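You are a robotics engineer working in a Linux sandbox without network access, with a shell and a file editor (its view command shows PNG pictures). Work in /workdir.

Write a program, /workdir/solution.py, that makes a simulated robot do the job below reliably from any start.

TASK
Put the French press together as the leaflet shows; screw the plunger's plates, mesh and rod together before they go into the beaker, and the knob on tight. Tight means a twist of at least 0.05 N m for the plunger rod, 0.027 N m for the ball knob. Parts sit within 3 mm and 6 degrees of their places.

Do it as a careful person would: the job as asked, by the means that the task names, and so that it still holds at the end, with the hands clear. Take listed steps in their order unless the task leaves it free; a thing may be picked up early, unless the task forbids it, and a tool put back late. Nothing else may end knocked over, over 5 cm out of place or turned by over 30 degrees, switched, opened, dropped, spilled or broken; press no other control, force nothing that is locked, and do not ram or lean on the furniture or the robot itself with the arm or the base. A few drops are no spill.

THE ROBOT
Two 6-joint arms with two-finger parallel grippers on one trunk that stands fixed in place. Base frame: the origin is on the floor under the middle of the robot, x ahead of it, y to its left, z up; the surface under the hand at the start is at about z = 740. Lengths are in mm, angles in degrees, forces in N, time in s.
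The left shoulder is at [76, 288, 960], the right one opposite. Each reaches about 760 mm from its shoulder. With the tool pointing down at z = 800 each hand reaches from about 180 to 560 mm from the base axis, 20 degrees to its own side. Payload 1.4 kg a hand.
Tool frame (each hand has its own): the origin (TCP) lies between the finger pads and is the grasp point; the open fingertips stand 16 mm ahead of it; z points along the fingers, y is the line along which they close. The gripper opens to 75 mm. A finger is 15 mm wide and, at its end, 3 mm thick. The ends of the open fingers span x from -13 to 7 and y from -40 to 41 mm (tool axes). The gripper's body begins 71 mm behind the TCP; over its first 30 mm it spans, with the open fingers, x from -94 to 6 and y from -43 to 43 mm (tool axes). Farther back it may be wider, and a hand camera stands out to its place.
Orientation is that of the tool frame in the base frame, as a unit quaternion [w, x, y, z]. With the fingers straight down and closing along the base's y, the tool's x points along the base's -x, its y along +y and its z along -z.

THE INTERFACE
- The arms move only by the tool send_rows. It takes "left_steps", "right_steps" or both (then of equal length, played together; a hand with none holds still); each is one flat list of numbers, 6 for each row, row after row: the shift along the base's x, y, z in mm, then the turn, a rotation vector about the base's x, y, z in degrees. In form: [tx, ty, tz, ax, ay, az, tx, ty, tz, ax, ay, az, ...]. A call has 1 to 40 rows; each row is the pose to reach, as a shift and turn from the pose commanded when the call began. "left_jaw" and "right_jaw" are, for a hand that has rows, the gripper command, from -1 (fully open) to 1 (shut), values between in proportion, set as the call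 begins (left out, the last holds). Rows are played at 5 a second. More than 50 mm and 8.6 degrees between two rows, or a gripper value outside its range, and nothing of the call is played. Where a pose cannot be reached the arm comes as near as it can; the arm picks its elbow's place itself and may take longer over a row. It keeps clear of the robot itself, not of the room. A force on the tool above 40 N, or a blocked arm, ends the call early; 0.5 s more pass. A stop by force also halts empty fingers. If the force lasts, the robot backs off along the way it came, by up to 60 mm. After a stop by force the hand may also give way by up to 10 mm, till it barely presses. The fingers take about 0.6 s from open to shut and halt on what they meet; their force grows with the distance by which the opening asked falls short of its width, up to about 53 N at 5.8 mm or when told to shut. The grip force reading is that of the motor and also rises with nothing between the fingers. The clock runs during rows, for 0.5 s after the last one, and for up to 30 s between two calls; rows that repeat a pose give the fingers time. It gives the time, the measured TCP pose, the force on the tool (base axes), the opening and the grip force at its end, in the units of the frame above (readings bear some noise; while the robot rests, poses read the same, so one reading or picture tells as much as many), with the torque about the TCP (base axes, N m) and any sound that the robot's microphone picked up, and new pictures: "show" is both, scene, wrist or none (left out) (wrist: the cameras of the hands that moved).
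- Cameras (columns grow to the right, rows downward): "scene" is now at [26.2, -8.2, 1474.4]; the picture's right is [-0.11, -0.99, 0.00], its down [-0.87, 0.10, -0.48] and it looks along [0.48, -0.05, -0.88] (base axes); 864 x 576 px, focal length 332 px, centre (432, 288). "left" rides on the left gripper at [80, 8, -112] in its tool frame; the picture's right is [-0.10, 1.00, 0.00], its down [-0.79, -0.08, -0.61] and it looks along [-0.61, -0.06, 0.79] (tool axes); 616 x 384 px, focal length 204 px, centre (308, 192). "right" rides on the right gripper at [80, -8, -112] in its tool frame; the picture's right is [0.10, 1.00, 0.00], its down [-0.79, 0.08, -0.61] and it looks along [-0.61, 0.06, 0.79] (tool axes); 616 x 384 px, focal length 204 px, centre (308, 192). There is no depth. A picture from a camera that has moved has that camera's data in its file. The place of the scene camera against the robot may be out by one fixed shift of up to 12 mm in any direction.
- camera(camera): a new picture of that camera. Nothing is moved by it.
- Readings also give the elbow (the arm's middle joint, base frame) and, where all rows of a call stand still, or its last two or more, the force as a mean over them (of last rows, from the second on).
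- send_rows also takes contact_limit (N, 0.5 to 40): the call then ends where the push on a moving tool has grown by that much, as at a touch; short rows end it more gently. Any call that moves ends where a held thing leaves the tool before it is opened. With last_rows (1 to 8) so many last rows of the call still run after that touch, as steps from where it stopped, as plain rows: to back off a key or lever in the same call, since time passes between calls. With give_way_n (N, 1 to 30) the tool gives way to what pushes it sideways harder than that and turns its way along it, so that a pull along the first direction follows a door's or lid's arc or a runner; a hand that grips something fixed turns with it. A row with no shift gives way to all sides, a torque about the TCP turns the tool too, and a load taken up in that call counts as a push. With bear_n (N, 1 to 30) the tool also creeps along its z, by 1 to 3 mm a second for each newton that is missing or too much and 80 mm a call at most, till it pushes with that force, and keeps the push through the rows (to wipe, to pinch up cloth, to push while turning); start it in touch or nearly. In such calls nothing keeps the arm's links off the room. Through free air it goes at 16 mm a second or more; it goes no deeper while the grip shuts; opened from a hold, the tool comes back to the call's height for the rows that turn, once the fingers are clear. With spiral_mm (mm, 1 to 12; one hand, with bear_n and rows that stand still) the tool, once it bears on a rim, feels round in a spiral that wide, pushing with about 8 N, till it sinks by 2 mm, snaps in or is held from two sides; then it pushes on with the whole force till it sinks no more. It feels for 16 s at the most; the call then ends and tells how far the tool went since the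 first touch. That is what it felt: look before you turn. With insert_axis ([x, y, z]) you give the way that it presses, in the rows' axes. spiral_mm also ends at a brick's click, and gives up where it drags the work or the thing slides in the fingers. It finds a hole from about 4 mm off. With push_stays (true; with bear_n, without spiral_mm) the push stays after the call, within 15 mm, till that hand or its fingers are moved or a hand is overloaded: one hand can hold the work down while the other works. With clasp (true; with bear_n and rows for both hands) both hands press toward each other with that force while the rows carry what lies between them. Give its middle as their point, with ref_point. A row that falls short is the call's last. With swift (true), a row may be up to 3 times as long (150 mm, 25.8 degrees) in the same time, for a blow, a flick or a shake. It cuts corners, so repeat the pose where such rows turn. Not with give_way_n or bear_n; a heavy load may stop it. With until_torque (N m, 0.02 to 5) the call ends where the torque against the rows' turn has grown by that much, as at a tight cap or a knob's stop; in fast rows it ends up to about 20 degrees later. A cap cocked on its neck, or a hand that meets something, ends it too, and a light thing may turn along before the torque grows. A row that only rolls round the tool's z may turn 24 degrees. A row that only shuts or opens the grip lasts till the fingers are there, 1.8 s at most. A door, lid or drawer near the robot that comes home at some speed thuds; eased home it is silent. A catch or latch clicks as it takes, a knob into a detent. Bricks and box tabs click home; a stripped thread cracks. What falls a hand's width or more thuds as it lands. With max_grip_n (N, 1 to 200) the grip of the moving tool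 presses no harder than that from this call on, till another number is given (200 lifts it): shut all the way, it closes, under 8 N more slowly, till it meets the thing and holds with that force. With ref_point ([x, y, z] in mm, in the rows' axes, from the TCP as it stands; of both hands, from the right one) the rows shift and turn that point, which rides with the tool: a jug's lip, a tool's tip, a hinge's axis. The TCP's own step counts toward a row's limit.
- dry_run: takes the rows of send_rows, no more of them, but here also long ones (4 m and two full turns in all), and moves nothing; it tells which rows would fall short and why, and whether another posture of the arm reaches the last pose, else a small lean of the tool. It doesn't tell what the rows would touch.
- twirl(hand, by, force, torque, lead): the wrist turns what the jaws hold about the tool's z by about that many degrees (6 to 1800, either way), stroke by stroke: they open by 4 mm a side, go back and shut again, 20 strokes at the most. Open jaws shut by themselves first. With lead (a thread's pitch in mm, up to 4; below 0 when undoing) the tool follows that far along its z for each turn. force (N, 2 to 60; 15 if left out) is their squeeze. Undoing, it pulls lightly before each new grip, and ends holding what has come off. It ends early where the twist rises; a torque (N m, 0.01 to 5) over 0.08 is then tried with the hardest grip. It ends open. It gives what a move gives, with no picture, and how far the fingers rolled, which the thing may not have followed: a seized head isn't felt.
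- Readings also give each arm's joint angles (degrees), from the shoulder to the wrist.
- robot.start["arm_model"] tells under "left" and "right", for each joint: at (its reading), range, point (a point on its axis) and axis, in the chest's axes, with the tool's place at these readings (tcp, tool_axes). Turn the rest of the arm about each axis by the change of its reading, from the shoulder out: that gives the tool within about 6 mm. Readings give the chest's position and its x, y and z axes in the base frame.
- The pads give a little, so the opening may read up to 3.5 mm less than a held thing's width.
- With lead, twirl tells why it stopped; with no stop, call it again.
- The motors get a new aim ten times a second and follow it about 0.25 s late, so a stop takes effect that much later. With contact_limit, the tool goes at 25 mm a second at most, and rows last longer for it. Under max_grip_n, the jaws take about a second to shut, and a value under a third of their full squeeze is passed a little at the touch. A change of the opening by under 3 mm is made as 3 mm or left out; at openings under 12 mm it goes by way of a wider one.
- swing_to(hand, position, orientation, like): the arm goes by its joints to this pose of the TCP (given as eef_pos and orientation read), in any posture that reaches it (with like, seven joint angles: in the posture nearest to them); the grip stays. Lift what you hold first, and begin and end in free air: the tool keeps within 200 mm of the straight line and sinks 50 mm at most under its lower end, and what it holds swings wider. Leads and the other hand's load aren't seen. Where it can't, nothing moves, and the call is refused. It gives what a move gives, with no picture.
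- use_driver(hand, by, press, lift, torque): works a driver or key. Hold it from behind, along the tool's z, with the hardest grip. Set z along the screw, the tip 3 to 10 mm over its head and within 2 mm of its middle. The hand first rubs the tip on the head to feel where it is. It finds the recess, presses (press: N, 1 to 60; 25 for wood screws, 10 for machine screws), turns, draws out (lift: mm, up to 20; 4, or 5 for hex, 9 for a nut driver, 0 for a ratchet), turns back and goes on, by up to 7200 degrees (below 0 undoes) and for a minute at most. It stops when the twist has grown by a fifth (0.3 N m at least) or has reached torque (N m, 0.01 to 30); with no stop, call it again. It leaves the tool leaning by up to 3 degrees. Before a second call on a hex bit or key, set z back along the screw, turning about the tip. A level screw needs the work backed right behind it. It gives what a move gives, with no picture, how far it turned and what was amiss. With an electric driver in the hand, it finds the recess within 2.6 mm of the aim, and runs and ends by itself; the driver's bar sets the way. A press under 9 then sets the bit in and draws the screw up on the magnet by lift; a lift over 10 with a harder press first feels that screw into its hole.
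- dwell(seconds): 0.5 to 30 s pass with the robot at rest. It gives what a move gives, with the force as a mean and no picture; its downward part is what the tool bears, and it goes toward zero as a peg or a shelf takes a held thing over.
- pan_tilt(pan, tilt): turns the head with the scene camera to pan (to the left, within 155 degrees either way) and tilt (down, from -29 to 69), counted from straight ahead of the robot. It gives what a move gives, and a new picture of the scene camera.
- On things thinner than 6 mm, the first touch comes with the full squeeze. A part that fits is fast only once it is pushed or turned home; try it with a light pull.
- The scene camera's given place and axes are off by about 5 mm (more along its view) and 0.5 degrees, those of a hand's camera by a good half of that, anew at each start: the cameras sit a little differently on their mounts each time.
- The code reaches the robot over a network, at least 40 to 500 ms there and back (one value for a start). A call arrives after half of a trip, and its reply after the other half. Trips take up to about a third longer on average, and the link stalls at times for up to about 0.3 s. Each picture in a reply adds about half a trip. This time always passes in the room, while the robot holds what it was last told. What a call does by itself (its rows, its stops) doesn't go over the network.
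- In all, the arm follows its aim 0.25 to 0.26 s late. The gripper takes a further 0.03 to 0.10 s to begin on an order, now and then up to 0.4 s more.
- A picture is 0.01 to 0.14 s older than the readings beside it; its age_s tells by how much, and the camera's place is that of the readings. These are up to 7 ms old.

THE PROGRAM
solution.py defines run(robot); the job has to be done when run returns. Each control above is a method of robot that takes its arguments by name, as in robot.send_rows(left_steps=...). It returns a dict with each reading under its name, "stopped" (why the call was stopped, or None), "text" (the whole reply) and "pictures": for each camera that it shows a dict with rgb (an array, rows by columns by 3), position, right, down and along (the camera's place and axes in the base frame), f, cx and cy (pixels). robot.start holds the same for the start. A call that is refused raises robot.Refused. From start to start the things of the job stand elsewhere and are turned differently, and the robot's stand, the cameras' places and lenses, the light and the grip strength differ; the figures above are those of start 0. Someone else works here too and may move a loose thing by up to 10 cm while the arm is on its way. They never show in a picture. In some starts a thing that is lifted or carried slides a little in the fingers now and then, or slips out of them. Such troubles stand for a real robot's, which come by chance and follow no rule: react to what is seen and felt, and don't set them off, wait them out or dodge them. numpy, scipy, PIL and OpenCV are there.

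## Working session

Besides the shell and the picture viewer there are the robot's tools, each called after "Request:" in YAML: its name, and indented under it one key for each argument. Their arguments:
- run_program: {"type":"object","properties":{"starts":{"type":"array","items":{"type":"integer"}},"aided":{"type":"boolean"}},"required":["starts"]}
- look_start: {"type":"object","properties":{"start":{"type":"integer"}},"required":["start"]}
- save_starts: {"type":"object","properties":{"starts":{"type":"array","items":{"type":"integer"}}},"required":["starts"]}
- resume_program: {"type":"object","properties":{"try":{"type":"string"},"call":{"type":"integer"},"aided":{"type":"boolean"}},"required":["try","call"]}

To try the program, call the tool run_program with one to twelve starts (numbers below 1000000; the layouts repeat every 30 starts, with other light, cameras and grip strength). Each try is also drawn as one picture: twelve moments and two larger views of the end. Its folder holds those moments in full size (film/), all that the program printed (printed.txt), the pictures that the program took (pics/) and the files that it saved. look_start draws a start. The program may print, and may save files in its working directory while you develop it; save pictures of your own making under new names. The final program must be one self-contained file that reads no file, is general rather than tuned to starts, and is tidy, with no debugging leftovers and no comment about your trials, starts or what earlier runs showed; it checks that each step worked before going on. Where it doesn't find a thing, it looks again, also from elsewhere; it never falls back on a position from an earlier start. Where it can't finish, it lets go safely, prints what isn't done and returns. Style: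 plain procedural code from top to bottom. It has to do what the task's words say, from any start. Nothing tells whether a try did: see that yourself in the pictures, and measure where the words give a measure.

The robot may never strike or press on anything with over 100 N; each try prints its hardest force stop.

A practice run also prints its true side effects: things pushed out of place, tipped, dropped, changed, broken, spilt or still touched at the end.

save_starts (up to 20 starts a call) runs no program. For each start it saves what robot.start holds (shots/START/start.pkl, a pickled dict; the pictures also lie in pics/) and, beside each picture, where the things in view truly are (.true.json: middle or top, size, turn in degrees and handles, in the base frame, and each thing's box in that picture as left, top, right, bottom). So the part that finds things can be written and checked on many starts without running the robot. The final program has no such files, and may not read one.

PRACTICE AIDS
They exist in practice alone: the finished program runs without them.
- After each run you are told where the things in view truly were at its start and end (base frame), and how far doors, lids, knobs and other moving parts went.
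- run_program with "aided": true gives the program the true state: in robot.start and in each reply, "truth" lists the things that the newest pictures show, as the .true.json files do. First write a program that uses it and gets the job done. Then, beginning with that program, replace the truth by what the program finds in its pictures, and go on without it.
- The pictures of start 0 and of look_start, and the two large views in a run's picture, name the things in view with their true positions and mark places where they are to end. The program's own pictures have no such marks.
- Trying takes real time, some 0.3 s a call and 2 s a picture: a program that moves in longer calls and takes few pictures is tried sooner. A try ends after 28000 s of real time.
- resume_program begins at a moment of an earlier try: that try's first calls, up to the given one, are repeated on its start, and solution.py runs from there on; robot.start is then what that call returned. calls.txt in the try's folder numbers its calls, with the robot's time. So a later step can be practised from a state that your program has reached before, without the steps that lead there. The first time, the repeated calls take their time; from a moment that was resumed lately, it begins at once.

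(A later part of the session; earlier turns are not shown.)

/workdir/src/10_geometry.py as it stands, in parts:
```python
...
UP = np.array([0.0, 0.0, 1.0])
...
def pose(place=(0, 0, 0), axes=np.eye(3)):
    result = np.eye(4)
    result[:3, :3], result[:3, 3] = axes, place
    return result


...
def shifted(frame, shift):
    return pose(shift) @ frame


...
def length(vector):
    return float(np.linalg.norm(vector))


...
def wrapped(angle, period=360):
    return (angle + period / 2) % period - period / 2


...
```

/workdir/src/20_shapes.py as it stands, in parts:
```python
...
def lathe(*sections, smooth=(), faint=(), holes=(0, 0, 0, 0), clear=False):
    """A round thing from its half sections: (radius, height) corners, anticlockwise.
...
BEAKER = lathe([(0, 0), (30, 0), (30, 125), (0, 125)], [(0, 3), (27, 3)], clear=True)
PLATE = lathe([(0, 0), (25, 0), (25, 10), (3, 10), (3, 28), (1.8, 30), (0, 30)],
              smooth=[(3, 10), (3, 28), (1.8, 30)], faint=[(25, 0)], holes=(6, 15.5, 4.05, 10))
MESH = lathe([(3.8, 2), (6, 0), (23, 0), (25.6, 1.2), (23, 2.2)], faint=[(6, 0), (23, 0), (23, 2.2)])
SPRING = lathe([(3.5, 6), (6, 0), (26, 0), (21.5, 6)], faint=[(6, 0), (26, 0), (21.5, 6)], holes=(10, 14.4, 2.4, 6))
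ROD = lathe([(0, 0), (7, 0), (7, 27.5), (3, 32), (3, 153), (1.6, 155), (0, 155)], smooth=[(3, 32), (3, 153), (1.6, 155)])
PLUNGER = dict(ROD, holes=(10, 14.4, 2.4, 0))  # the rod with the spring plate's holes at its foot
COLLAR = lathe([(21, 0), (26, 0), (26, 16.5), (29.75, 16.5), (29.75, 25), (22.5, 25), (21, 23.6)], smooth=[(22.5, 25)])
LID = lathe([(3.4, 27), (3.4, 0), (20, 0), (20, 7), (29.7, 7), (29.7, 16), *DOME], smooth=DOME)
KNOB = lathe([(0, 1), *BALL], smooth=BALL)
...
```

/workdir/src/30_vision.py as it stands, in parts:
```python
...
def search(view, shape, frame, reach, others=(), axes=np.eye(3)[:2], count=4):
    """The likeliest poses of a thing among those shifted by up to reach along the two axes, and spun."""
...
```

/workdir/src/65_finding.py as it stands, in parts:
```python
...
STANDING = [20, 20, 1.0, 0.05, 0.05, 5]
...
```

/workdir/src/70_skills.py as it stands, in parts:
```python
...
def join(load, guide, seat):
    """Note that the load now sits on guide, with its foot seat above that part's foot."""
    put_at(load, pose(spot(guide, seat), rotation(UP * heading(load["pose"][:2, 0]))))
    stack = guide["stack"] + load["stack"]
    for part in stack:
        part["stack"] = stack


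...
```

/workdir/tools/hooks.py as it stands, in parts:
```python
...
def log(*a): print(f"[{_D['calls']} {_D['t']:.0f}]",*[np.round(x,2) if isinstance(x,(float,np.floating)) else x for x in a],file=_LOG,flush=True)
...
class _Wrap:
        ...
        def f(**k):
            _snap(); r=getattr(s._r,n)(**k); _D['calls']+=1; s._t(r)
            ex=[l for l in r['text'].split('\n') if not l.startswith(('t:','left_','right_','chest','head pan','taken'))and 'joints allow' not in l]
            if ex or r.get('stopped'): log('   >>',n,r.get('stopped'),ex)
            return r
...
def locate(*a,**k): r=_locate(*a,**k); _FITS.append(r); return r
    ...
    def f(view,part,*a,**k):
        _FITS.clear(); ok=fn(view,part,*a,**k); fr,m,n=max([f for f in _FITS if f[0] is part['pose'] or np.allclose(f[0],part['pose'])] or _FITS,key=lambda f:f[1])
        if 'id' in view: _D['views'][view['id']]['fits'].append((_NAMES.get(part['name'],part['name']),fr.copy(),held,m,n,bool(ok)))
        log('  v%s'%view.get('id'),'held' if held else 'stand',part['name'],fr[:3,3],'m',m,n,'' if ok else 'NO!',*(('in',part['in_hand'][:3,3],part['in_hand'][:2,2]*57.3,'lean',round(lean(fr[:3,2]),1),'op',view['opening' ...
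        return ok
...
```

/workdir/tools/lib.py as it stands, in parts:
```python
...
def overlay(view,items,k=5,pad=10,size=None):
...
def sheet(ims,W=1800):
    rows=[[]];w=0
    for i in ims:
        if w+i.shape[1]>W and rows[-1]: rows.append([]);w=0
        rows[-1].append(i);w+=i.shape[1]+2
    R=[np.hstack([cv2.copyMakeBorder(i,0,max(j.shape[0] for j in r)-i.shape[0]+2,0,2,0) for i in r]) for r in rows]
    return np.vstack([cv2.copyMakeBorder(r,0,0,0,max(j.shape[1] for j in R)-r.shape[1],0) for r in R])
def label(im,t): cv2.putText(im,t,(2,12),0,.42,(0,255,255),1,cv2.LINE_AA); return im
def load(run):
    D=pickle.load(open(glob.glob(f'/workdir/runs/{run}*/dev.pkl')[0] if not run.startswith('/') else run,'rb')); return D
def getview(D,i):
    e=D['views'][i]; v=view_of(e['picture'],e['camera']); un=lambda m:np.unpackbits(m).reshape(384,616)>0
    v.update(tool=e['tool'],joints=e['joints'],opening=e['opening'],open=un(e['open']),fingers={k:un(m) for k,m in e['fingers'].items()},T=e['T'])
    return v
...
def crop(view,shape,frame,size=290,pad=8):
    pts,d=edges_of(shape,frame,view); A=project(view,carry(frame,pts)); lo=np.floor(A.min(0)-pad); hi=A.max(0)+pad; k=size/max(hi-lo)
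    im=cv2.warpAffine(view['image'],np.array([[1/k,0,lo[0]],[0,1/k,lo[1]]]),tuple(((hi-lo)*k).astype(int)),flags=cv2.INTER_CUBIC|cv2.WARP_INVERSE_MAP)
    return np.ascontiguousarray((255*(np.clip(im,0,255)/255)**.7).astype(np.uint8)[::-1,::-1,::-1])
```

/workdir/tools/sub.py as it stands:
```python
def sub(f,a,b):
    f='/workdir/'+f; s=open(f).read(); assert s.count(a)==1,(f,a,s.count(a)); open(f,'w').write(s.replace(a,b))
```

View /workdir/view/a.png

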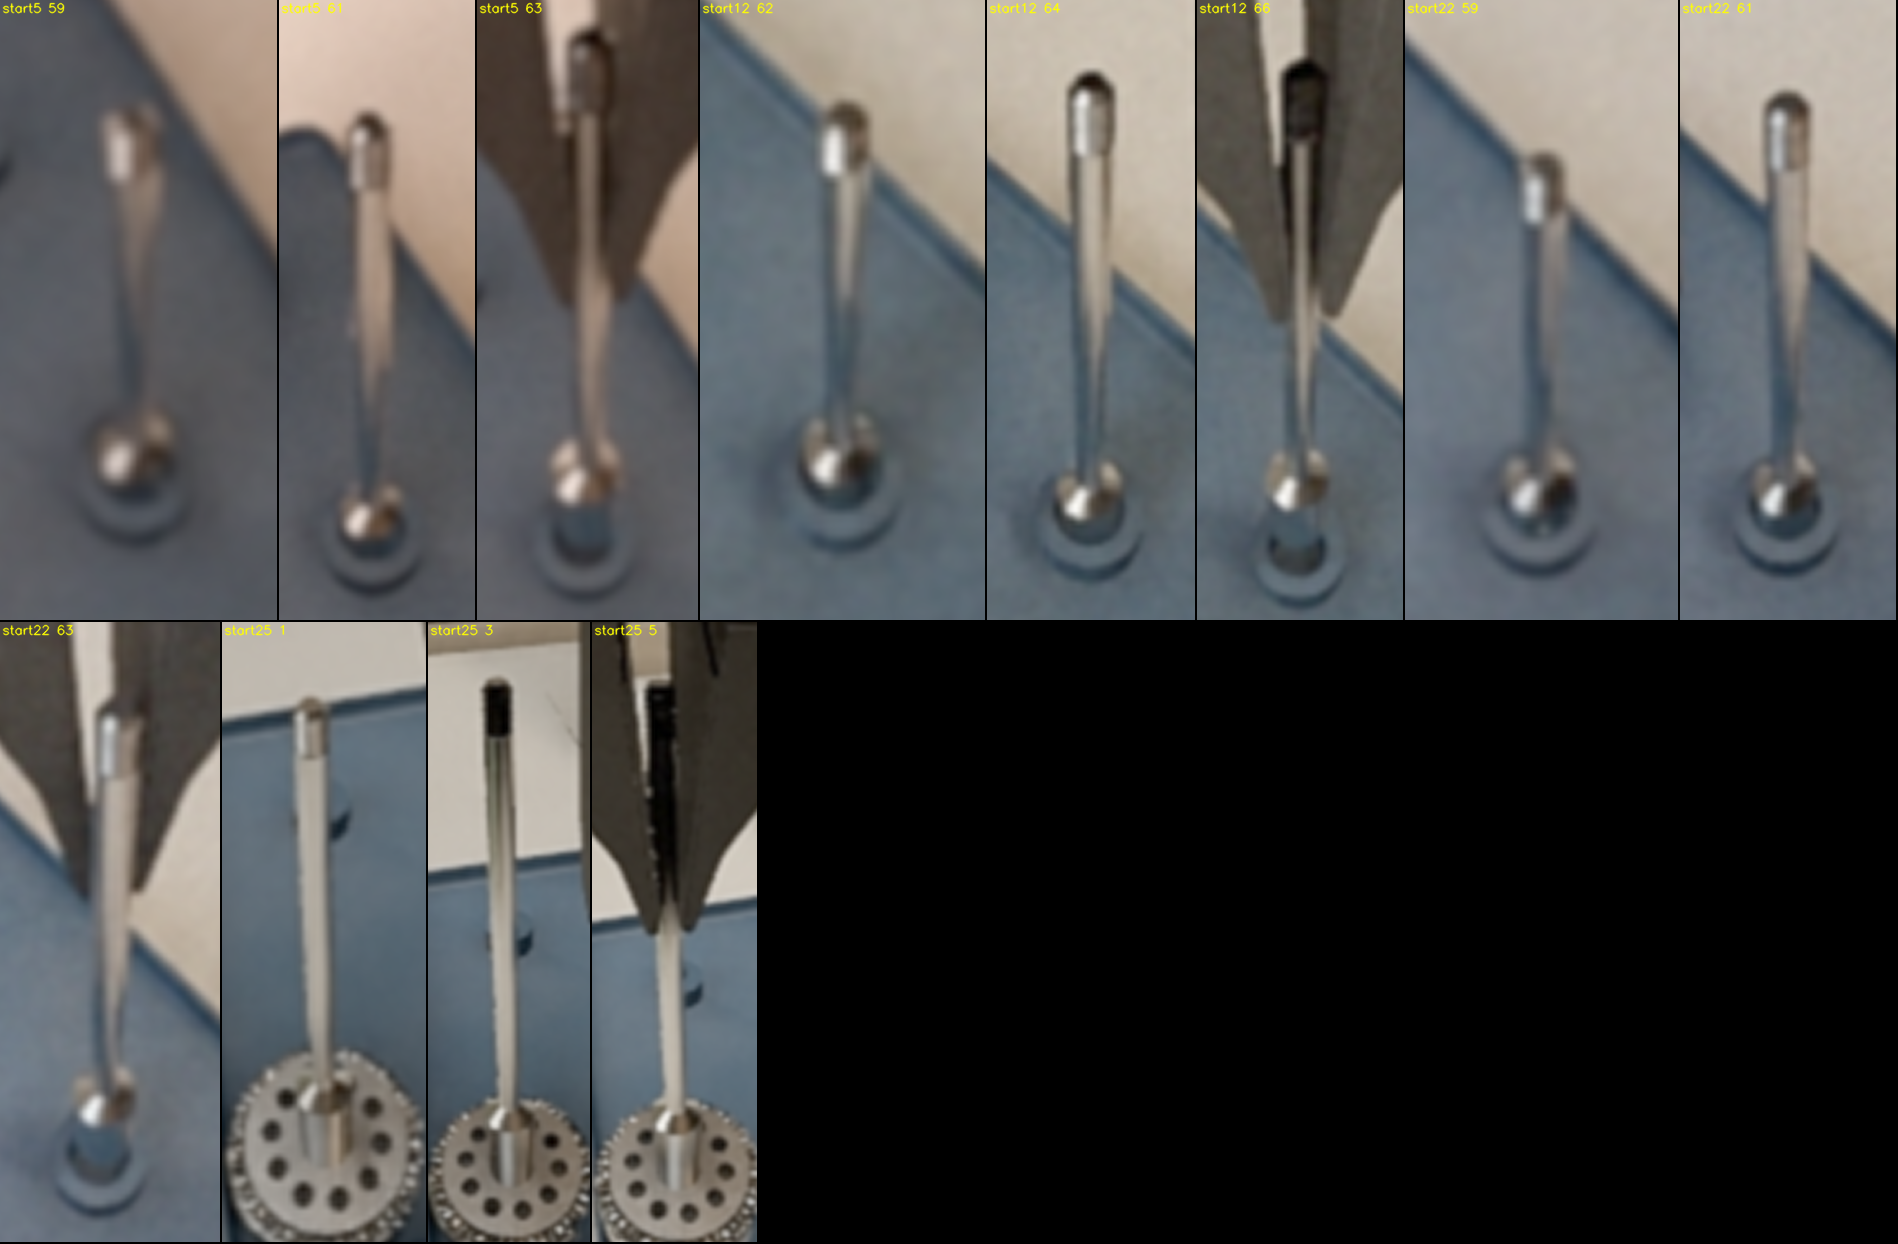

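```bash
cd /workdir && for r in 026_start22 026_start12; do W=190 tools/L $r | grep -E "stroke|tighten|>>|SCREW" | tail -12; echo; done; python3 - <<'EOF'
exec(open('/workdir/tools/lib.py').read())
for r in ['026_start22','026_start12']:
    D=load(r); last=None
    for i,v in enumerate(D['views']):
        if i<66 or i>93: continue
        T=v['T']; y=lambda n:T[n]['yaw']
        print(i,v['call'],'rod',y('plunger rod'),'spr',y('spring plate'),'mesh',y('mesh disc'),'bot',y('bottom plate'),'r-b',wrapped(y('plunger rod')-y('bottom plate')),T['plunger rod']['centre'],T['plunger rod']['foot_top_z'],T['plunger rod'].get('tilt'))
    print(D['views'][80]['T']['plunger rod'])
EOF
```

```text
[231 539] stroke rod spring plate r-s 51 k-r 22 | 338 201 762 t0 y-105 | 319 -317 744 t0 y-83
[236 558] stroke rod spring plate r-s 6 k-r -138 | 340 202 762 t0 y55 | 319 -317 744 t0 y-83
[242 579] stroke rod spring plate r-s 4 k-r 60 | 341 204 762 t0 y-143 | 319 -317 744 t0 y-83
[253 612] tighten rod spring plate False r-s -8 k-r 96 | 339 207 762 t0 y-179 | 319 -317 744 t0 y-83
[260 631] tighten rod spring plate False r-s -10 k-r 120 | 339 210 762 t0 y157 | 319 -317 744 t0 y-83
[265 648] stroke rod spring plate r-s -10 k-r -41 | 339 212 762 t0 y-42 | 319 -317 744 t0 y-83
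[271 668] stroke rod spring plate r-s -10 k-r 157 | 340 216 762 t0 y120 | 319 -317 744 t0 y-83
[279 691] >> send_rows stopped in row 7 (left hand): the torque grew by the amount asked; the commanded pose is now the measured one ['stopped in row 7 (left hand): the torque grew by the am
[280 692] tighten rod spring plate True r-s -11 k-r 165 | 336 215 762 t0 y112 | 319 -317 744 t0 y-83
[287 703] >> send_rows stopped in row 4 (left hand): the torque grew by the amount asked; the commanded pose is now the measured one ['stopped in row 4 (left hand): the torque grew by the am
[288 705] tighten rod spring plate True r-s -11 k-r 166 | 334 213 762 t0 y111 | 319 -317 744 t0 y-83
[291 715] SCREW_ROD r-s -11 k-r 166 | 334 213 762 t0 y111 | 319 -317 744 t0 y-83

[218 460] stroke rod spring plate r-s 75 k-r -56 | 395 136 764 t0 y-33 | 344 -342 744 t0 y-89
[223 480] stroke rod spring plate r-s -118 k-r 143 | 394 135 764 t0 y128 | 344 -342 744 t0 y-89
[230 501] stroke rod spring plate r-s 49 k-r -18 | 395 134 763 t0 y-71 | 344 -342 744 t0 y-89
[238 523] stroke rod spring plate r-s -145 k-r -178 | 395 132 763 t0 y89 | 344 -342 744 t0 y-89
[243 542] stroke rod spring plate r-s 21 k-r 21 | 393 131 762 t0 y-110 | 344 -342 744 t0 y-89
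[247 560] stroke rod spring plate r-s -7 k-r -140 | 394 128 762 t0 y51 | 344 -342 744 t0 y-89
[255 583] stroke rod spring plate r-s -8 k-r 59 | 394 122 762 t0 y-148 | 344 -342 744 t0 y-89
[265 609] >> send_rows stopped in row 9 (left hand): the torque grew by the amount asked; the commanded pose is now the measured one ['stopped in row 9 (left hand): the torque grew by the am
[266 610] tighten rod spring plate True r-s -20 k-r 73 | 392 121 762 t0 y-162 | 344 -342 744 t0 y-89
[273 622] >> send_rows stopped in row 7 (left hand): the torque grew by the amount asked; the commanded pose is now the measured one ['stopped in row 7 (left hand): the torque grew by the am
[274 624] tighten rod spring plate True r-s -25 k-r 79 | 391 118 762 t0 y-168 | 344 -342 744 t0 y-89
[277 634] SCREW_ROD r-s -25 k-r 79 | 391 118 762 t0 y-168 | 344 -342 744 t0 y-89

66 157 rod -76.0 spr -83.0 mesh -50.0 bot -90.0 r-b 14.0 [356.0, 189.0, 858.0] [781.0, 936.0] 0
67 169 rod -76.0 spr -83.0 mesh -50.0 bot -90.0 r-b 14.0 [356.0, 189.0, 845.0] [768.0, 923.0] 0
68 170 rod -76.0 spr -83.0 mesh -50.0 bot -90.0 r-b 14.0 [356.0, 189.0, 845.0] [768.0, 923.0] 0
69 174 rod 85.0 spr -91.0 mesh -57.0 bot -98.0 r-b -177.0 [355.0, 191.0, 845.0] [767.0, 922.0] 0
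70 182 rod -115.0 spr -106.0 mesh -72.0 bot -112.0 r-b -3.0 [351.0, 194.0, 844.0] [767.0, 922.0] 0
71 189 rod 46.0 spr -110.0 mesh -76.0 bot -117.0 r-b 163.0 [350.0, 195.0, 844.0] [766.0, 921.0] 0
72 195 rod -153.0 spr -118.0 mesh -85.0 bot -125.0 r-b -28.0 [348.0, 197.0, 843.0] [766.0, 921.0] 0
73 201 rod 8.0 spr -124.0 mesh -91.0 bot -131.0 r-b 139.0 [346.0, 198.0, 843.0] [765.0, 920.0] 0
74 207 rod 169.0 spr -133.0 mesh -99.0 bot -139.0 r-b -52.0 [344.0, 199.0, 842.0] [765.0, 920.0] 0
75 213 rod -30.0 spr -135.0 mesh -101.0 bot -142.0 r-b 112.0 [342.0, 199.0, 842.0] [764.0, 919.0] 0
76 218 rod 131.0 spr -141.0 mesh -107.0 bot -148.0 r-b -81.0 [341.0, 201.0, 841.0] [764.0, 919.0] 0
77 223 rod -68.0 spr -150.0 mesh -116.0 bot -157.0 r-b 89.0 [340.0, 201.0, 841.0] [763.0, 918.0] 0
78 227 rod 93.0 spr -152.0 mesh -119.0 bot -159.0 r-b -108.0 [339.0, 201.0, 840.0] [763.0, 918.0] 0
79 232 rod -105.0 spr -156.0 mesh -122.0 bot -163.0 r-b 58.0 [338.0, 201.0, 840.0] [762.0, 917.0] 0
80 237 rod 55.0 spr 49.0 mesh 83.0 bot 42.0 r-b 13.0 [340.0, 202.0, 839.0] [762.0, 917.0] 0
81 244 rod -143.0 spr -147.0 mesh -113.0 bot -154.0 r-b 11.0 [341.0, 204.0, 839.0] [762.0, 917.0] 0
82 245 rod -143.0 spr -147.0 mesh -113.0 bot -154.0 r-b 11.0 [341.0, 204.0, 839.0] [762.0, 917.0] 0
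83 246 rod -143.0 spr -147.0 mesh -113.0 bot -154.0 r-b 11.0 [341.0, 204.0, 839.0] [762.0, 917.0] 0
84 254 rod -179.0 spr -171.0 mesh -136.0 bot -176.0 r-b -3.0 [339.0, 207.0, 839.0] [762.0, 917.0] 0
85 262 rod 157.0 spr 167.0 mesh -158.0 bot 162.0 r-b -5.0 [339.0, 210.0, 839.0] [762.0, 917.0] 0
86 266 rod -42.0 spr -32.0 mesh 3.0 bot -37.0 r-b -5.0 [339.0, 212.0, 839.0] [762.0, 917.0] 0
87 273 rod 120.0 spr 130.0 mesh 164.0 bot 125.0 r-b -5.0 [340.0, 216.0, 839.0] [762.0, 917.0] 0
88 274 rod 120.0 spr 130.0 mesh 164.0 bot 125.0 r-b -5.0 [340.0, 216.0, 839.0] [762.0, 917.0] 0
89 275 rod 120.0 spr 130.0 mesh 164.0 bot 125.0 r-b -5.0 [340.0, 216.0, 839.0] [762.0, 917.0] 0
90 281 rod 112.0 spr 123.0 mesh 158.0 bot 118.0 r-b -6.0 [336.0, 215.0, 839.0] [762.0, 917.0] 0
91 291 rod 111.0 spr 122.0 mesh 157.0 bot 117.0 r-b -6.0 [334.0, 213.0, 839.0] [762.0, 917.0] 0
92 292 rod 111.0 spr 122.0 mesh 157.0 bot 117.0 r-b -6.0 [334.0, 213.0, 839.0] [762.0, 917.0] 0
93 293 rod 111.0 spr 122.0 mesh 157.0 bot 117.0 r-b -6.0 [334.0, 213.0, 839.0] [762.0, 917.0] 0
{'name': 'plunger rod', 'centre': [340.0, 202.0, 839.0], 'size': [14.0, 14.0, 155.0], 'yaw': 55.0, 'tilt': 0, 'foot_top_z': [762.0, 917.0]}
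66 159 rod -90.0 spr -70.0 mesh -65.0 bot -90.0 r-b 0.0 [405.0, 50.0, 859.0] [781.0, 936.0] 0
67 160 rod -79.0 spr -70.0 mesh -65.0 bot -90.0 r-b 11.0 [428.0, 126.0, 876.0] [798.0, 953.0] 0
68 162 rod -79.0 spr -70.0 mesh -65.0 bot -90.0 r-b 11.0 [400.0, 141.0, 859.0] [782.0, 937.0] 0
69 165 rod -79.0 spr -70.0 mesh -65.0 bot -90.0 r-b 11.0 [402.0, 141.0, 856.0] [778.0, 934.0] 0
70 176 rod -79.0 spr -70.0 mesh -65.0 bot -90.0 r-b 11.0 [402.0, 142.0, 845.0] [768.0, 923.0] 0
71 177 rod -79.0 spr -70.0 mesh -65.0 bot -90.0 r-b 11.0 [402.0, 142.0, 845.0] [768.0, 923.0] 0
72 185 rod 82.0 spr -74.0 mesh -69.0 bot -94.0 r-b 176.0 [401.0, 141.0, 845.0] [767.0, 922.0] 0
73 190 rod -117.0 spr -78.0 mesh -73.0 bot -98.0 r-b -19.0 [400.0, 141.0, 844.0] [767.0, 922.0] 0
74 196 rod 44.0 spr -85.0 mesh -80.0 bot -104.0 r-b 148.0 [400.0, 139.0, 844.0] [766.0, 921.0] 0
75 204 rod -155.0 spr -91.0 mesh -86.0 bot -111.0 r-b -44.0 [398.0, 138.0, 843.0] [766.0, 921.0] 0
76 209 rod 5.0 spr -96.0 mesh -91.0 bot -115.0 r-b 120.0 [398.0, 137.0, 843.0] [765.0, 920.0] 0
77 214 rod 166.0 spr -100.0 mesh -95.0 bot -120.0 r-b -74.0 [397.0, 136.0, 842.0] [765.0, 920.0] 0
78 219 rod -33.0 spr -108.0 mesh -103.0 bot -127.0 r-b 94.0 [395.0, 136.0, 842.0] [764.0, 919.0] 0
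79 224 rod 128.0 spr -114.0 mesh -110.0 bot -134.0 r-b -98.0 [394.0, 135.0, 841.0] [764.0, 919.0] 0
80 231 rod -71.0 spr -120.0 mesh -116.0 bot -140.0 r-b 69.0 [395.0, 134.0, 841.0] [763.0, 918.0] 0
81 239 rod 89.0 spr -126.0 mesh -122.0 bot -146.0 r-b -125.0 [395.0, 132.0, 840.0] [763.0, 918.0] 0
82 244 rod -110.0 spr -131.0 mesh -126.0 bot -151.0 r-b 41.0 [393.0, 131.0, 839.0] [762.0, 917.0] 0
83 248 rod 51.0 spr 58.0 mesh 63.0 bot 38.0 r-b 13.0 [394.0, 128.0, 839.0] [762.0, 917.0] 0
84 257 rod -148.0 spr -140.0 mesh -135.0 bot -160.0 r-b 12.0 [394.0, 122.0, 839.0] [762.0, 917.0] 0
85 258 rod -148.0 spr -140.0 mesh -135.0 bot -160.0 r-b 12.0 [394.0, 122.0, 839.0] [762.0, 917.0] 0
86 259 rod -148.0 spr -140.0 mesh -135.0 bot -160.0 r-b 12.0 [394.0, 122.0, 839.0] [762.0, 917.0] 0
87 267 rod -162.0 spr -142.0 mesh -137.0 bot -162.0 r-b 0.0 [392.0, 121.0, 839.0] [762.0, 917.0] 0
88 277 rod -168.0 spr -143.0 mesh -138.0 bot -162.0 r-b -6.0 [391.0, 118.0, 839.0] [762.0, 917.0] 0
89 278 rod -168.0 spr -143.0 mesh -138.0 bot -162.0 r-b -6.0 [391.0, 118.0, 839.0] [762.0, 917.0] 0
90 279 rod -168.0 spr -143.0 mesh -138.0 bot -162.0 r-b -6.0 [391.0, 118.0, 839.0] [762.0, 917.0] 0
91 284 rod -168.0 spr -143.0 mesh -138.0 bot -162.0 r-b -6.0 [391.0, 118.0, 839.0] [762.0, 917.0] 0
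92 285 rod -168.0 spr -143.0 mesh -138.0 bot -162.0 r-b -6.0 [390.0, 117.0, 840.0] [762.0, 917.0] 0
93 287 rod -168.0 spr -143.0 mesh -138.0 bot -162.0 r-b -6.0 [385.0, 119.0, 875.0] [797.0, 953.0] 1
{'name': 'plunger rod', 'centre': [395.0, 134.0, 841.0], 'size': [14.0, 14.0, 155.0], 'yaw': -71.0, 'tilt': 0, 'foot_top_z': [763.0, 918.0]}
```

```bash
cd /workdir
cat > /tmp/rodm.py <<'EOF'
exec(open('/workdir/tools/lib.py').read())
V=[]
for r,ids in [('026_start5',[59,60,61]),('026_start12',[62,63,64]),('026_start22',[59,60,61])]:
    D=load(r)
    fr=[f[1] for f in D['views'][ids[1]]['fits'] if f[0]=='plunger rod'][0]
    for i in ids: V.append((r,i,getview(D,i),fr))
def mk(R,H,ri,th):
    return lathe([(0,0),(7,0),(7,27.5),(3,32),(3,105),(3,th),(3,153),(1.6,155),(0,155)],[(ri,0),(R,0),(R,H),(ri,H)],smooth=[(3,153),(1.6,155)],faint=[(3,32),(3,105),(R,0),(ri,0),(7,0)])
import itertools
def score(*p):
    sh=mk(*p); out=[locate(v,sh,fr,4,[20,20,1.5,.05,.05,5]) for r,i,v,fr in V]
    return np.mean([o[1] for o in out]),out
for R,H in itertools.product((10.5,11.5,12.5),(10,13,16,19)):
    print(R,H,round(score(R,H,7.7,146)[0],3))
for th in (142,143,144,145,146,147): print(th,round(score(11.5,16,7.7,th)[0],3))
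EOF
python3 /tmp/rodm.py
```

```text
10.5 10 0.479
10.5 13 0.479
10.5 16 0.456
10.5 19 0.487
11.5 10 0.561
11.5 13 0.504
11.5 16 0.473
11.5 19 0.458
12.5 10 0.624
12.5 13 0.633
12.5 16 0.512
12.5 19 0.485
142 0.448
143 0.453
144 0.457
145 0.472
146 0.473
147 0.482
```

```bash
cd /workdir && cat >> /tmp/rodm.py <<'EOF'
EOF
sed -i '/^for R,H/,$d' /tmp/rodm.py && cat >> /tmp/rodm.py <<'EOF'
for R,H,ri in itertools.product((12.2,12.8,13.4),(9,10.5,12),(7.7,8.5)):
    print(R,H,ri,round(score(R,H,ri,146.5)[0],3))
for th in (145,146,147,148): print(th,round(score(12.6,11,8,th)[0],3))
sh=mk(12.6,11,8,147); s,out=score(12.6,11,8,147)
for (r,i,v,fr),o in zip(V,out): print(r,i,o[0][:3,3],round(o[1],2),o[2])
cv2.imwrite('/workdir/view/a.png',sheet([overlay(v,[(sh,o[0])],size=700) for (r,i,v,fr),o in zip(V,out)],2100))
EOF
python3 /tmp/rodm.py
```

```text
12.2 9 7.7 0.644
12.2 9 8.5 0.619
12.2 10.5 7.7 0.616
12.2 10.5 8.5 0.615
12.2 12 7.7 0.601
12.2 12 8.5 0.595
12.8 9 7.7 0.61
12.8 9 8.5 0.627
12.8 10.5 7.7 0.62
12.8 10.5 8.5 0.643
12.8 12 7.7 0.635
12.8 12 8.5 0.662
13.4 9 7.7 0.545
13.4 9 8.5 0.601
13.4 10.5 7.7 0.549
13.4 10.5 8.5 0.603
13.4 12 7.7 0.568
13.4 12 8.5 0.627
145 0.647
146 0.646
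147 0.658
148 0.666
026_start5 59 [408.5  153.68 744.11] 0.61 60
026_start5 60 [408.47 153.39 743.94] 0.58 70
026_start5 61 [408.91 153.12 743.93] 0.58 79
026_start12 62 [398.52  42.05 743.98] 0.67 63
026_start12 63 [398.96  42.15 744.01] 0.67 68
026_start12 64 [399.36  42.04 743.43] 0.67 83
026_start22 59 [352.71  92.55 743.85] 0.72 59
026_start22 60 [352.    92.51 743.64] 0.68 66
026_start22 61 [351.98  93.36 743.27] 0.74 77
```

View /workdir/view/a.png

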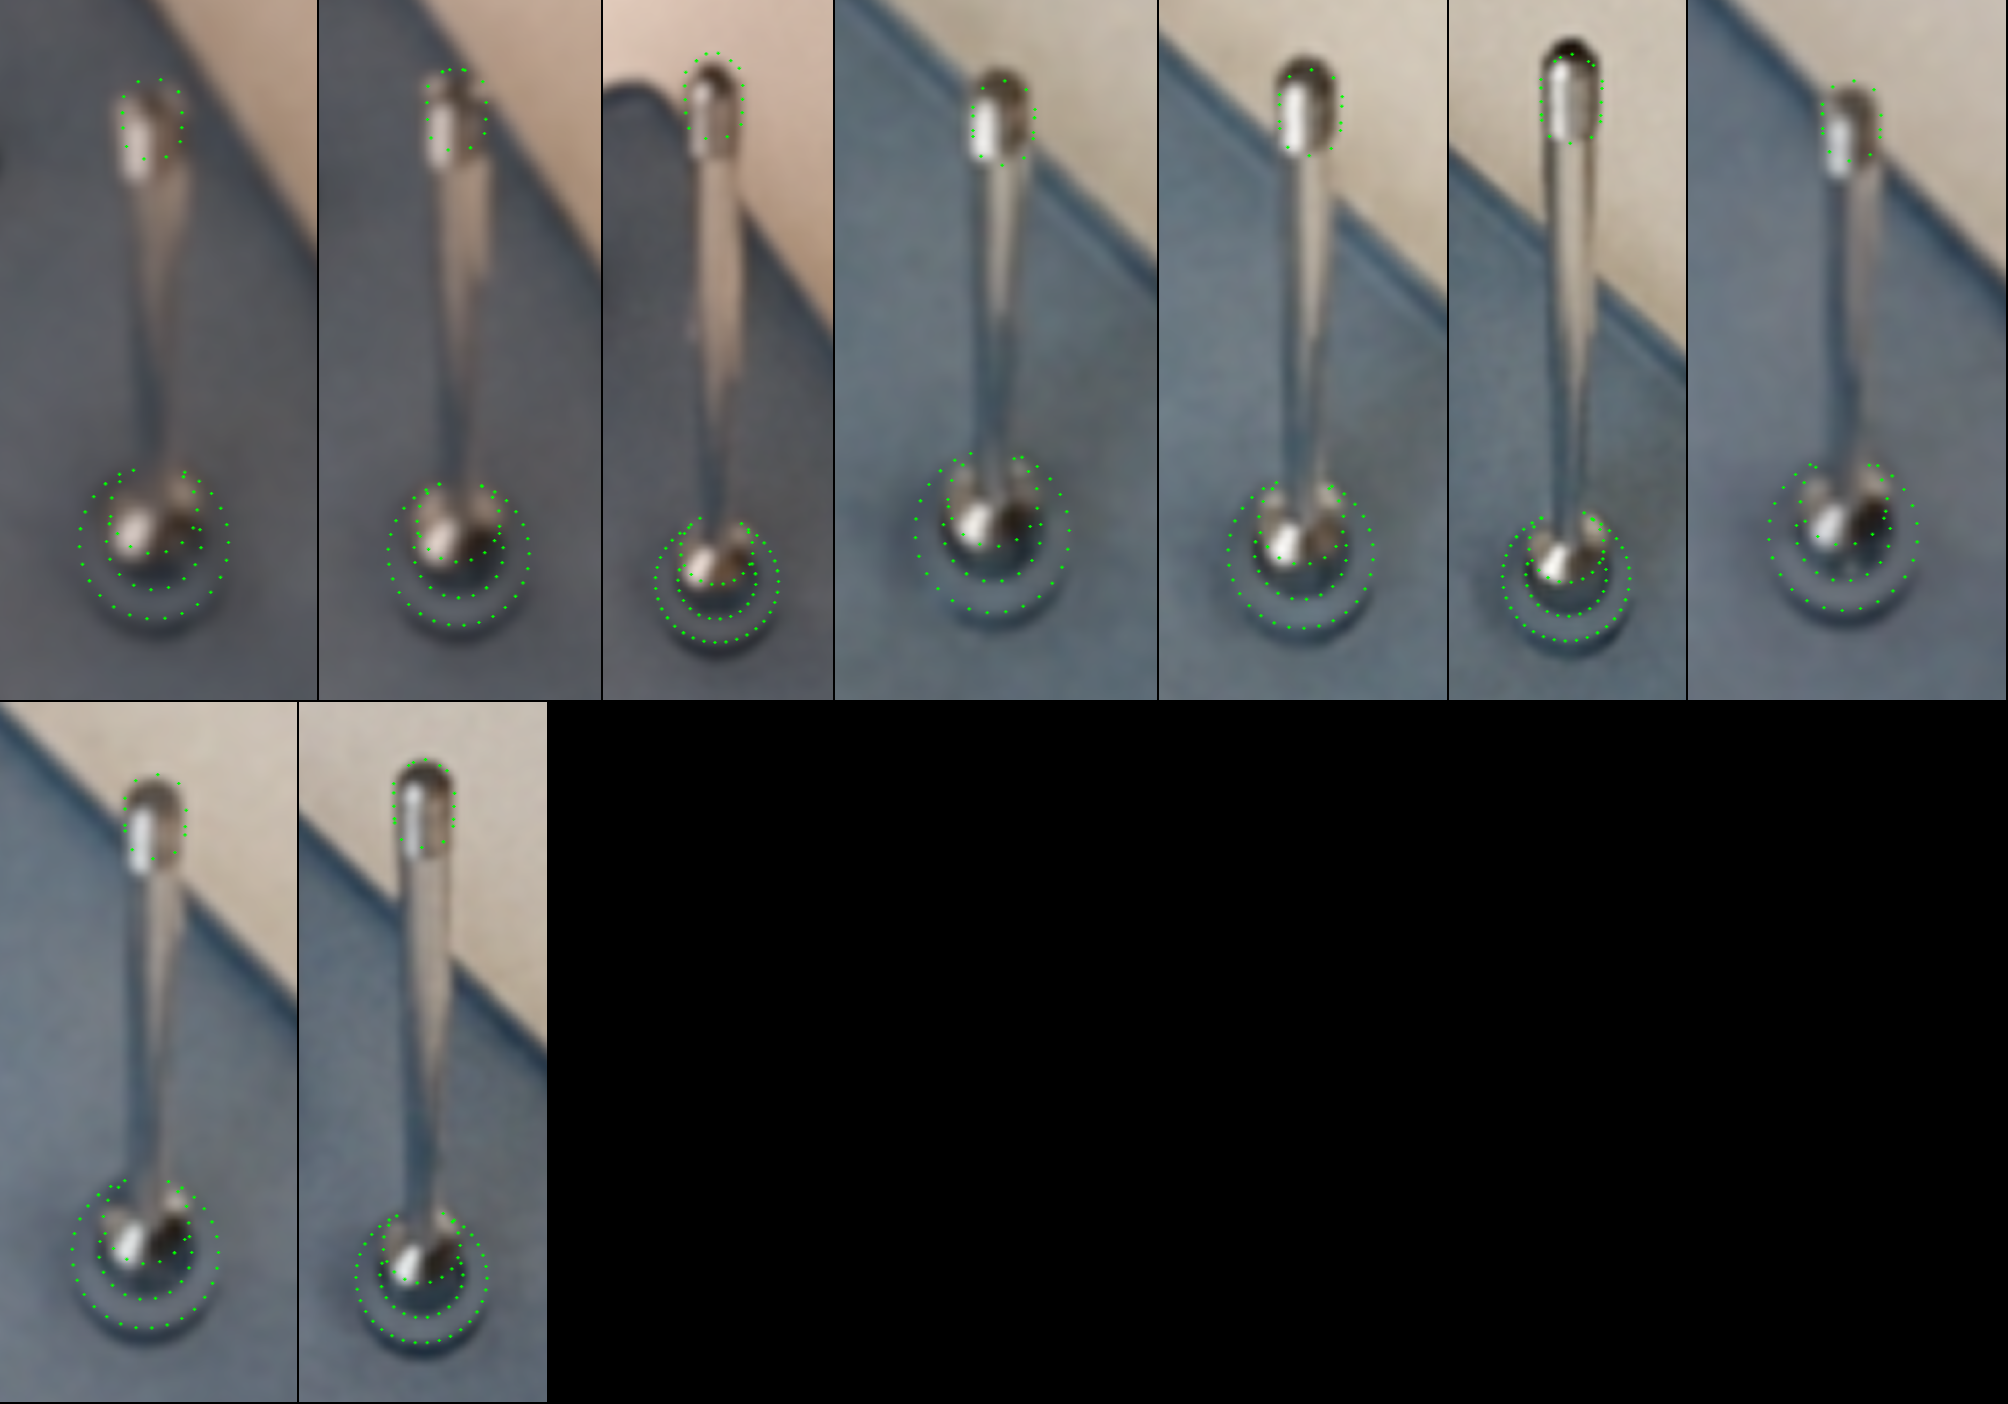

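```bash
cd /workdir && python3 - <<'EOF'
exec(open('tools/sub.py').read())
sub('src/20_shapes.py','''ROD = lathe([(0, 0), (7, 0), (7, 27.5), (3, 32), (3, 153), (1.6, 155), (0, 155)], smooth=[(3, 32), (3, 153), (1.6, 155)])
''','''SHAFT = [(0, 0), (7, 0), (7, 27.5), (3, 32), (3, 115), (3, 146), (3, 153), (1.6, 155), (0, 155)]
ROD = lathe(SHAFT, smooth=[(3, 115), (3, 153), (1.6, 155)], faint=[(3, 32)])
ROD_IN_SOCKET = lathe(SHAFT, [(8.2, 0), (12.6, 0), (12.6, 11), (8.2, 11)], smooth=ROD["smooth"], faint=[(3, 32), (7, 0), (8.2, 0), (12.6, 0)])
''')
EOF
cat > /tmp/marg.py <<'EOF'
exec(open('/workdir/tools/lib.py').read())
import re
from multiprocessing import Pool
N={'bottom plate':(PLATE,4,'bottom plate'),'spring plate':(SPRING,16,'spring plate'),'rod':(ROD_IN_SOCKET,4,'plunger rod'),'mesh':(MESH,16,'mesh disc'),'collar':(COLLAR,4,'strainer collar'),'lid':(LID,4,'copper lid'),'knob':(KNOB,4,'ball knob'),'beaker':(BEAKER,4,'glass beaker')}
def job(r):
    D=load(r); L=open(glob.glob(f'/workdir/runs/{r}*/log.txt')[0]).read(); out=[r]
    for name,(shape,floor,tn) in N.items():
        ids=eval(re.search(r'find %s \w+ (\[[^\]]*\])'%name,L)[1]); views=[getview(D,i) for i in ids]
        T=D['views'][ids[-1]]['T']; tr=T['blue tray' if name in('bottom plate','spring plate','rod','mesh') else 'teal tray']['centre']
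        tried=[];sc=[]
        for view in views:
            for c in search(view,shape,pose([*tr[:2],740+floor]),100,count=6):
                if any(length((c-o)[:2,3])<5 for o in tried): continue
                tried.append(c)
                fr,m,n=zip(*[locate(o,shape,c,4,STANDING) for o in views])
                w=np.array(n)/(max(n)+1); w=np.minimum(2*w,1)*(np.array(n)>12)
                d={k:length(np.array(T[v[2]]['centre'][:2])-c[:2,3]) for k,v in N.items()}; near=min(d,key=d.get)
                sc.append((w@m/max(w.sum(),2),d[name]<12,near if d[near]<25 else '-'))
        t=max([s for s in sc if s[1]] or [(0,0,0)]); f=max(s for s in sc if not s[1] and s[2]!=name)
        out.append(f"{name[:4]} {t[0]:.2f}/{f[0]:.2f}{f[2][:3]}")
    return ' '.join(out)
with Pool(2) as p:
    for l in p.imap(job,sys.argv[1:]): print(l,flush=True)
EOF
OMP_NUM_THREADS=1 python3 /tmp/marg.py 026_start0 026_start11 026_start12 026_start18 026_start22 026_start5
```

```text
multiprocessing.pool.RemoteTraceback: 
"""
Traceback (most recent call last):
  File "/tmp/marg.py", line 19, in job
    t=max([s for s in sc if s[1]] or [(0,0,0)]); f=max(s for s in sc if not s[1] and s[2]!=name)
                                                   ~~~^^^^^^^^^^^^^^^^^^^^^^^^^^^^^^^^^^^^^^^^^^
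ValueError: max() iterable argument is empty
"""

The above exception was the direct cause of the following exception:

Traceback (most recent call last):
  File "/tmp/marg.py", line 23, in <module>
    for l in p.imap(job,sys.argv[1:]): print(l,flush=True)
             ~~~~~~^^^^^^^^^^^^^^^^^^
ValueError: max() iterable argument is empty
```

```bash
cd /workdir && sed -i 's/f=max(s for s in sc if not s\[1\] and s\[2\]!=name)/f=max([s for s in sc if not s[1] and s[2]!=name] or [(0,0,"")])/; s/count=6/count=12/' /tmp/marg.py && time OMP_NUM_THREADS=1 python3 /tmp/marg.py 026_start0 026_start11 026_start12 026_start18 026_start22 026_start5
```

```text
026_start0 bott 0.76/0.35mes spri 0.86/0.43bot rod 0.65/0.43bot mesh 0.94/0.88bot coll 0.78/0.41lid lid 0.87/0.58col knob 0.89/0.49lid beak 0.69/0.34col
026_start11 bott 0.96/0.66spr spri 0.91/0.46bot rod 0.80/0.47spr mesh 0.93/0.86bot coll 0.67/0.39lid lid 0.77/0.53col knob 0.90/0.46col beak 0.50/0.33col
026_start12 bott 0.95/0.65spr spri 0.95/0.45- rod 0.70/0.48spr mesh 0.87/0.78bot coll 0.68/0.41lid lid 0.82/0.51col knob 0.78/0.49lid beak 0.53/0.35col
026_start18 bott 0.88/0.54spr spri 0.78/0.43bot rod 0.71/0.41bot mesh 0.72/0.73bot coll 0.69/0.41lid lid 0.80/0.48bea knob 0.86/0.52lid beak 0.56/0.29col
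026_start22 bott 0.94/0.35mes spri 0.95/0.43bot rod 0.74/0.44spr mesh 0.88/0.81bot coll 0.64/0.39lid lid 0.77/0.51col knob 0.80/0.51lid beak 0.44/0.34col
026_start5 bott 0.73/0.59spr spri 0.85/0.41bot rod 0.59/0.38bot mesh 0.67/0.90bot coll 0.70/0.44lid lid 0.84/0.52bea knob 0.85/0.45lid beak 0.62/0.33col
real	2m57.105s
user	5m30.263s
sys	0m0.739s
```

```bash
cd /workdir && cat > /tmp/mchk.py <<'EOF'
exec(open('/workdir/tools/lib.py').read())
import re
ims=[]
for r in ['026_start0','026_start12','026_start18','026_start22','026_start5']:
    D=load(r); L=open(glob.glob(f'/workdir/runs/{r}*/log.txt')[0]).read()
    i=int(re.search(r'let_go mesh.*\n.*v(\d+) stand mesh',L)[1]); j=int(re.search(r'v(\d+) stand bottom',L)[1])
    for k in (j,i):
        v=getview(D,k); pl=[f[1] for f in D['views'][j]['fits'] if f[0]=='bottom plate'][0]
        a=locate(v,PLATE,pl,4,STANDING); b=locate(v,MESH,shifted(pl,UP*10),4,STANDING)
        print(r,k,'plate',round(a[1],2),a[0][:3,3],'mesh',round(b[1],2),b[0][:3,3])
        ims.append(label(crop(v,PLATE,pl,300,25),f'{r[4:]} {k}'))
cv2.imwrite('/workdir/view/a.png',sheet(ims,1500))
EOF
python3 /tmp/mchk.py
```

```text
026_start0 44 plate 0.85 [327.93 281.   744.51] mesh 0.49 [326.45 281.39 754.26]
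026_start0 50 plate 0.44 [328.   282.19 744.26] mesh 0.7 [328.2  281.77 754.24]
026_start12 49 plate 0.85 [399.14 131.66 745.13] mesh 0.49 [399.71 131.52 754.54]
026_start12 52 plate 0.42 [398.36 131.87 744.92] mesh 0.91 [398.57 132.93 755.13]
026_start18 52 plate 0.81 [404.23 240.47 745.2 ] mesh 0.52 [404.74 240.49 754.62]
026_start18 55 plate 0.49 [405.2  238.14 744.84] mesh 0.59 [407.73 238.75 754.9 ]
026_start22 46 plate 0.89 [351.94 185.44 744.5 ] mesh 0.47 [352.47 185.6  754.26]
026_start22 49 plate 0.48 [354.33 184.53 744.7 ] mesh 0.87 [352.62 185.02 754.94]
026_start5 46 plate 0.83 [408.94 243.98 744.03] mesh 0.46 [409.44 243.8  753.81]
026_start5 49 plate 0.46 [408.35 242.18 744.06] mesh 0.9 [408.05 244.02 754.95]
```

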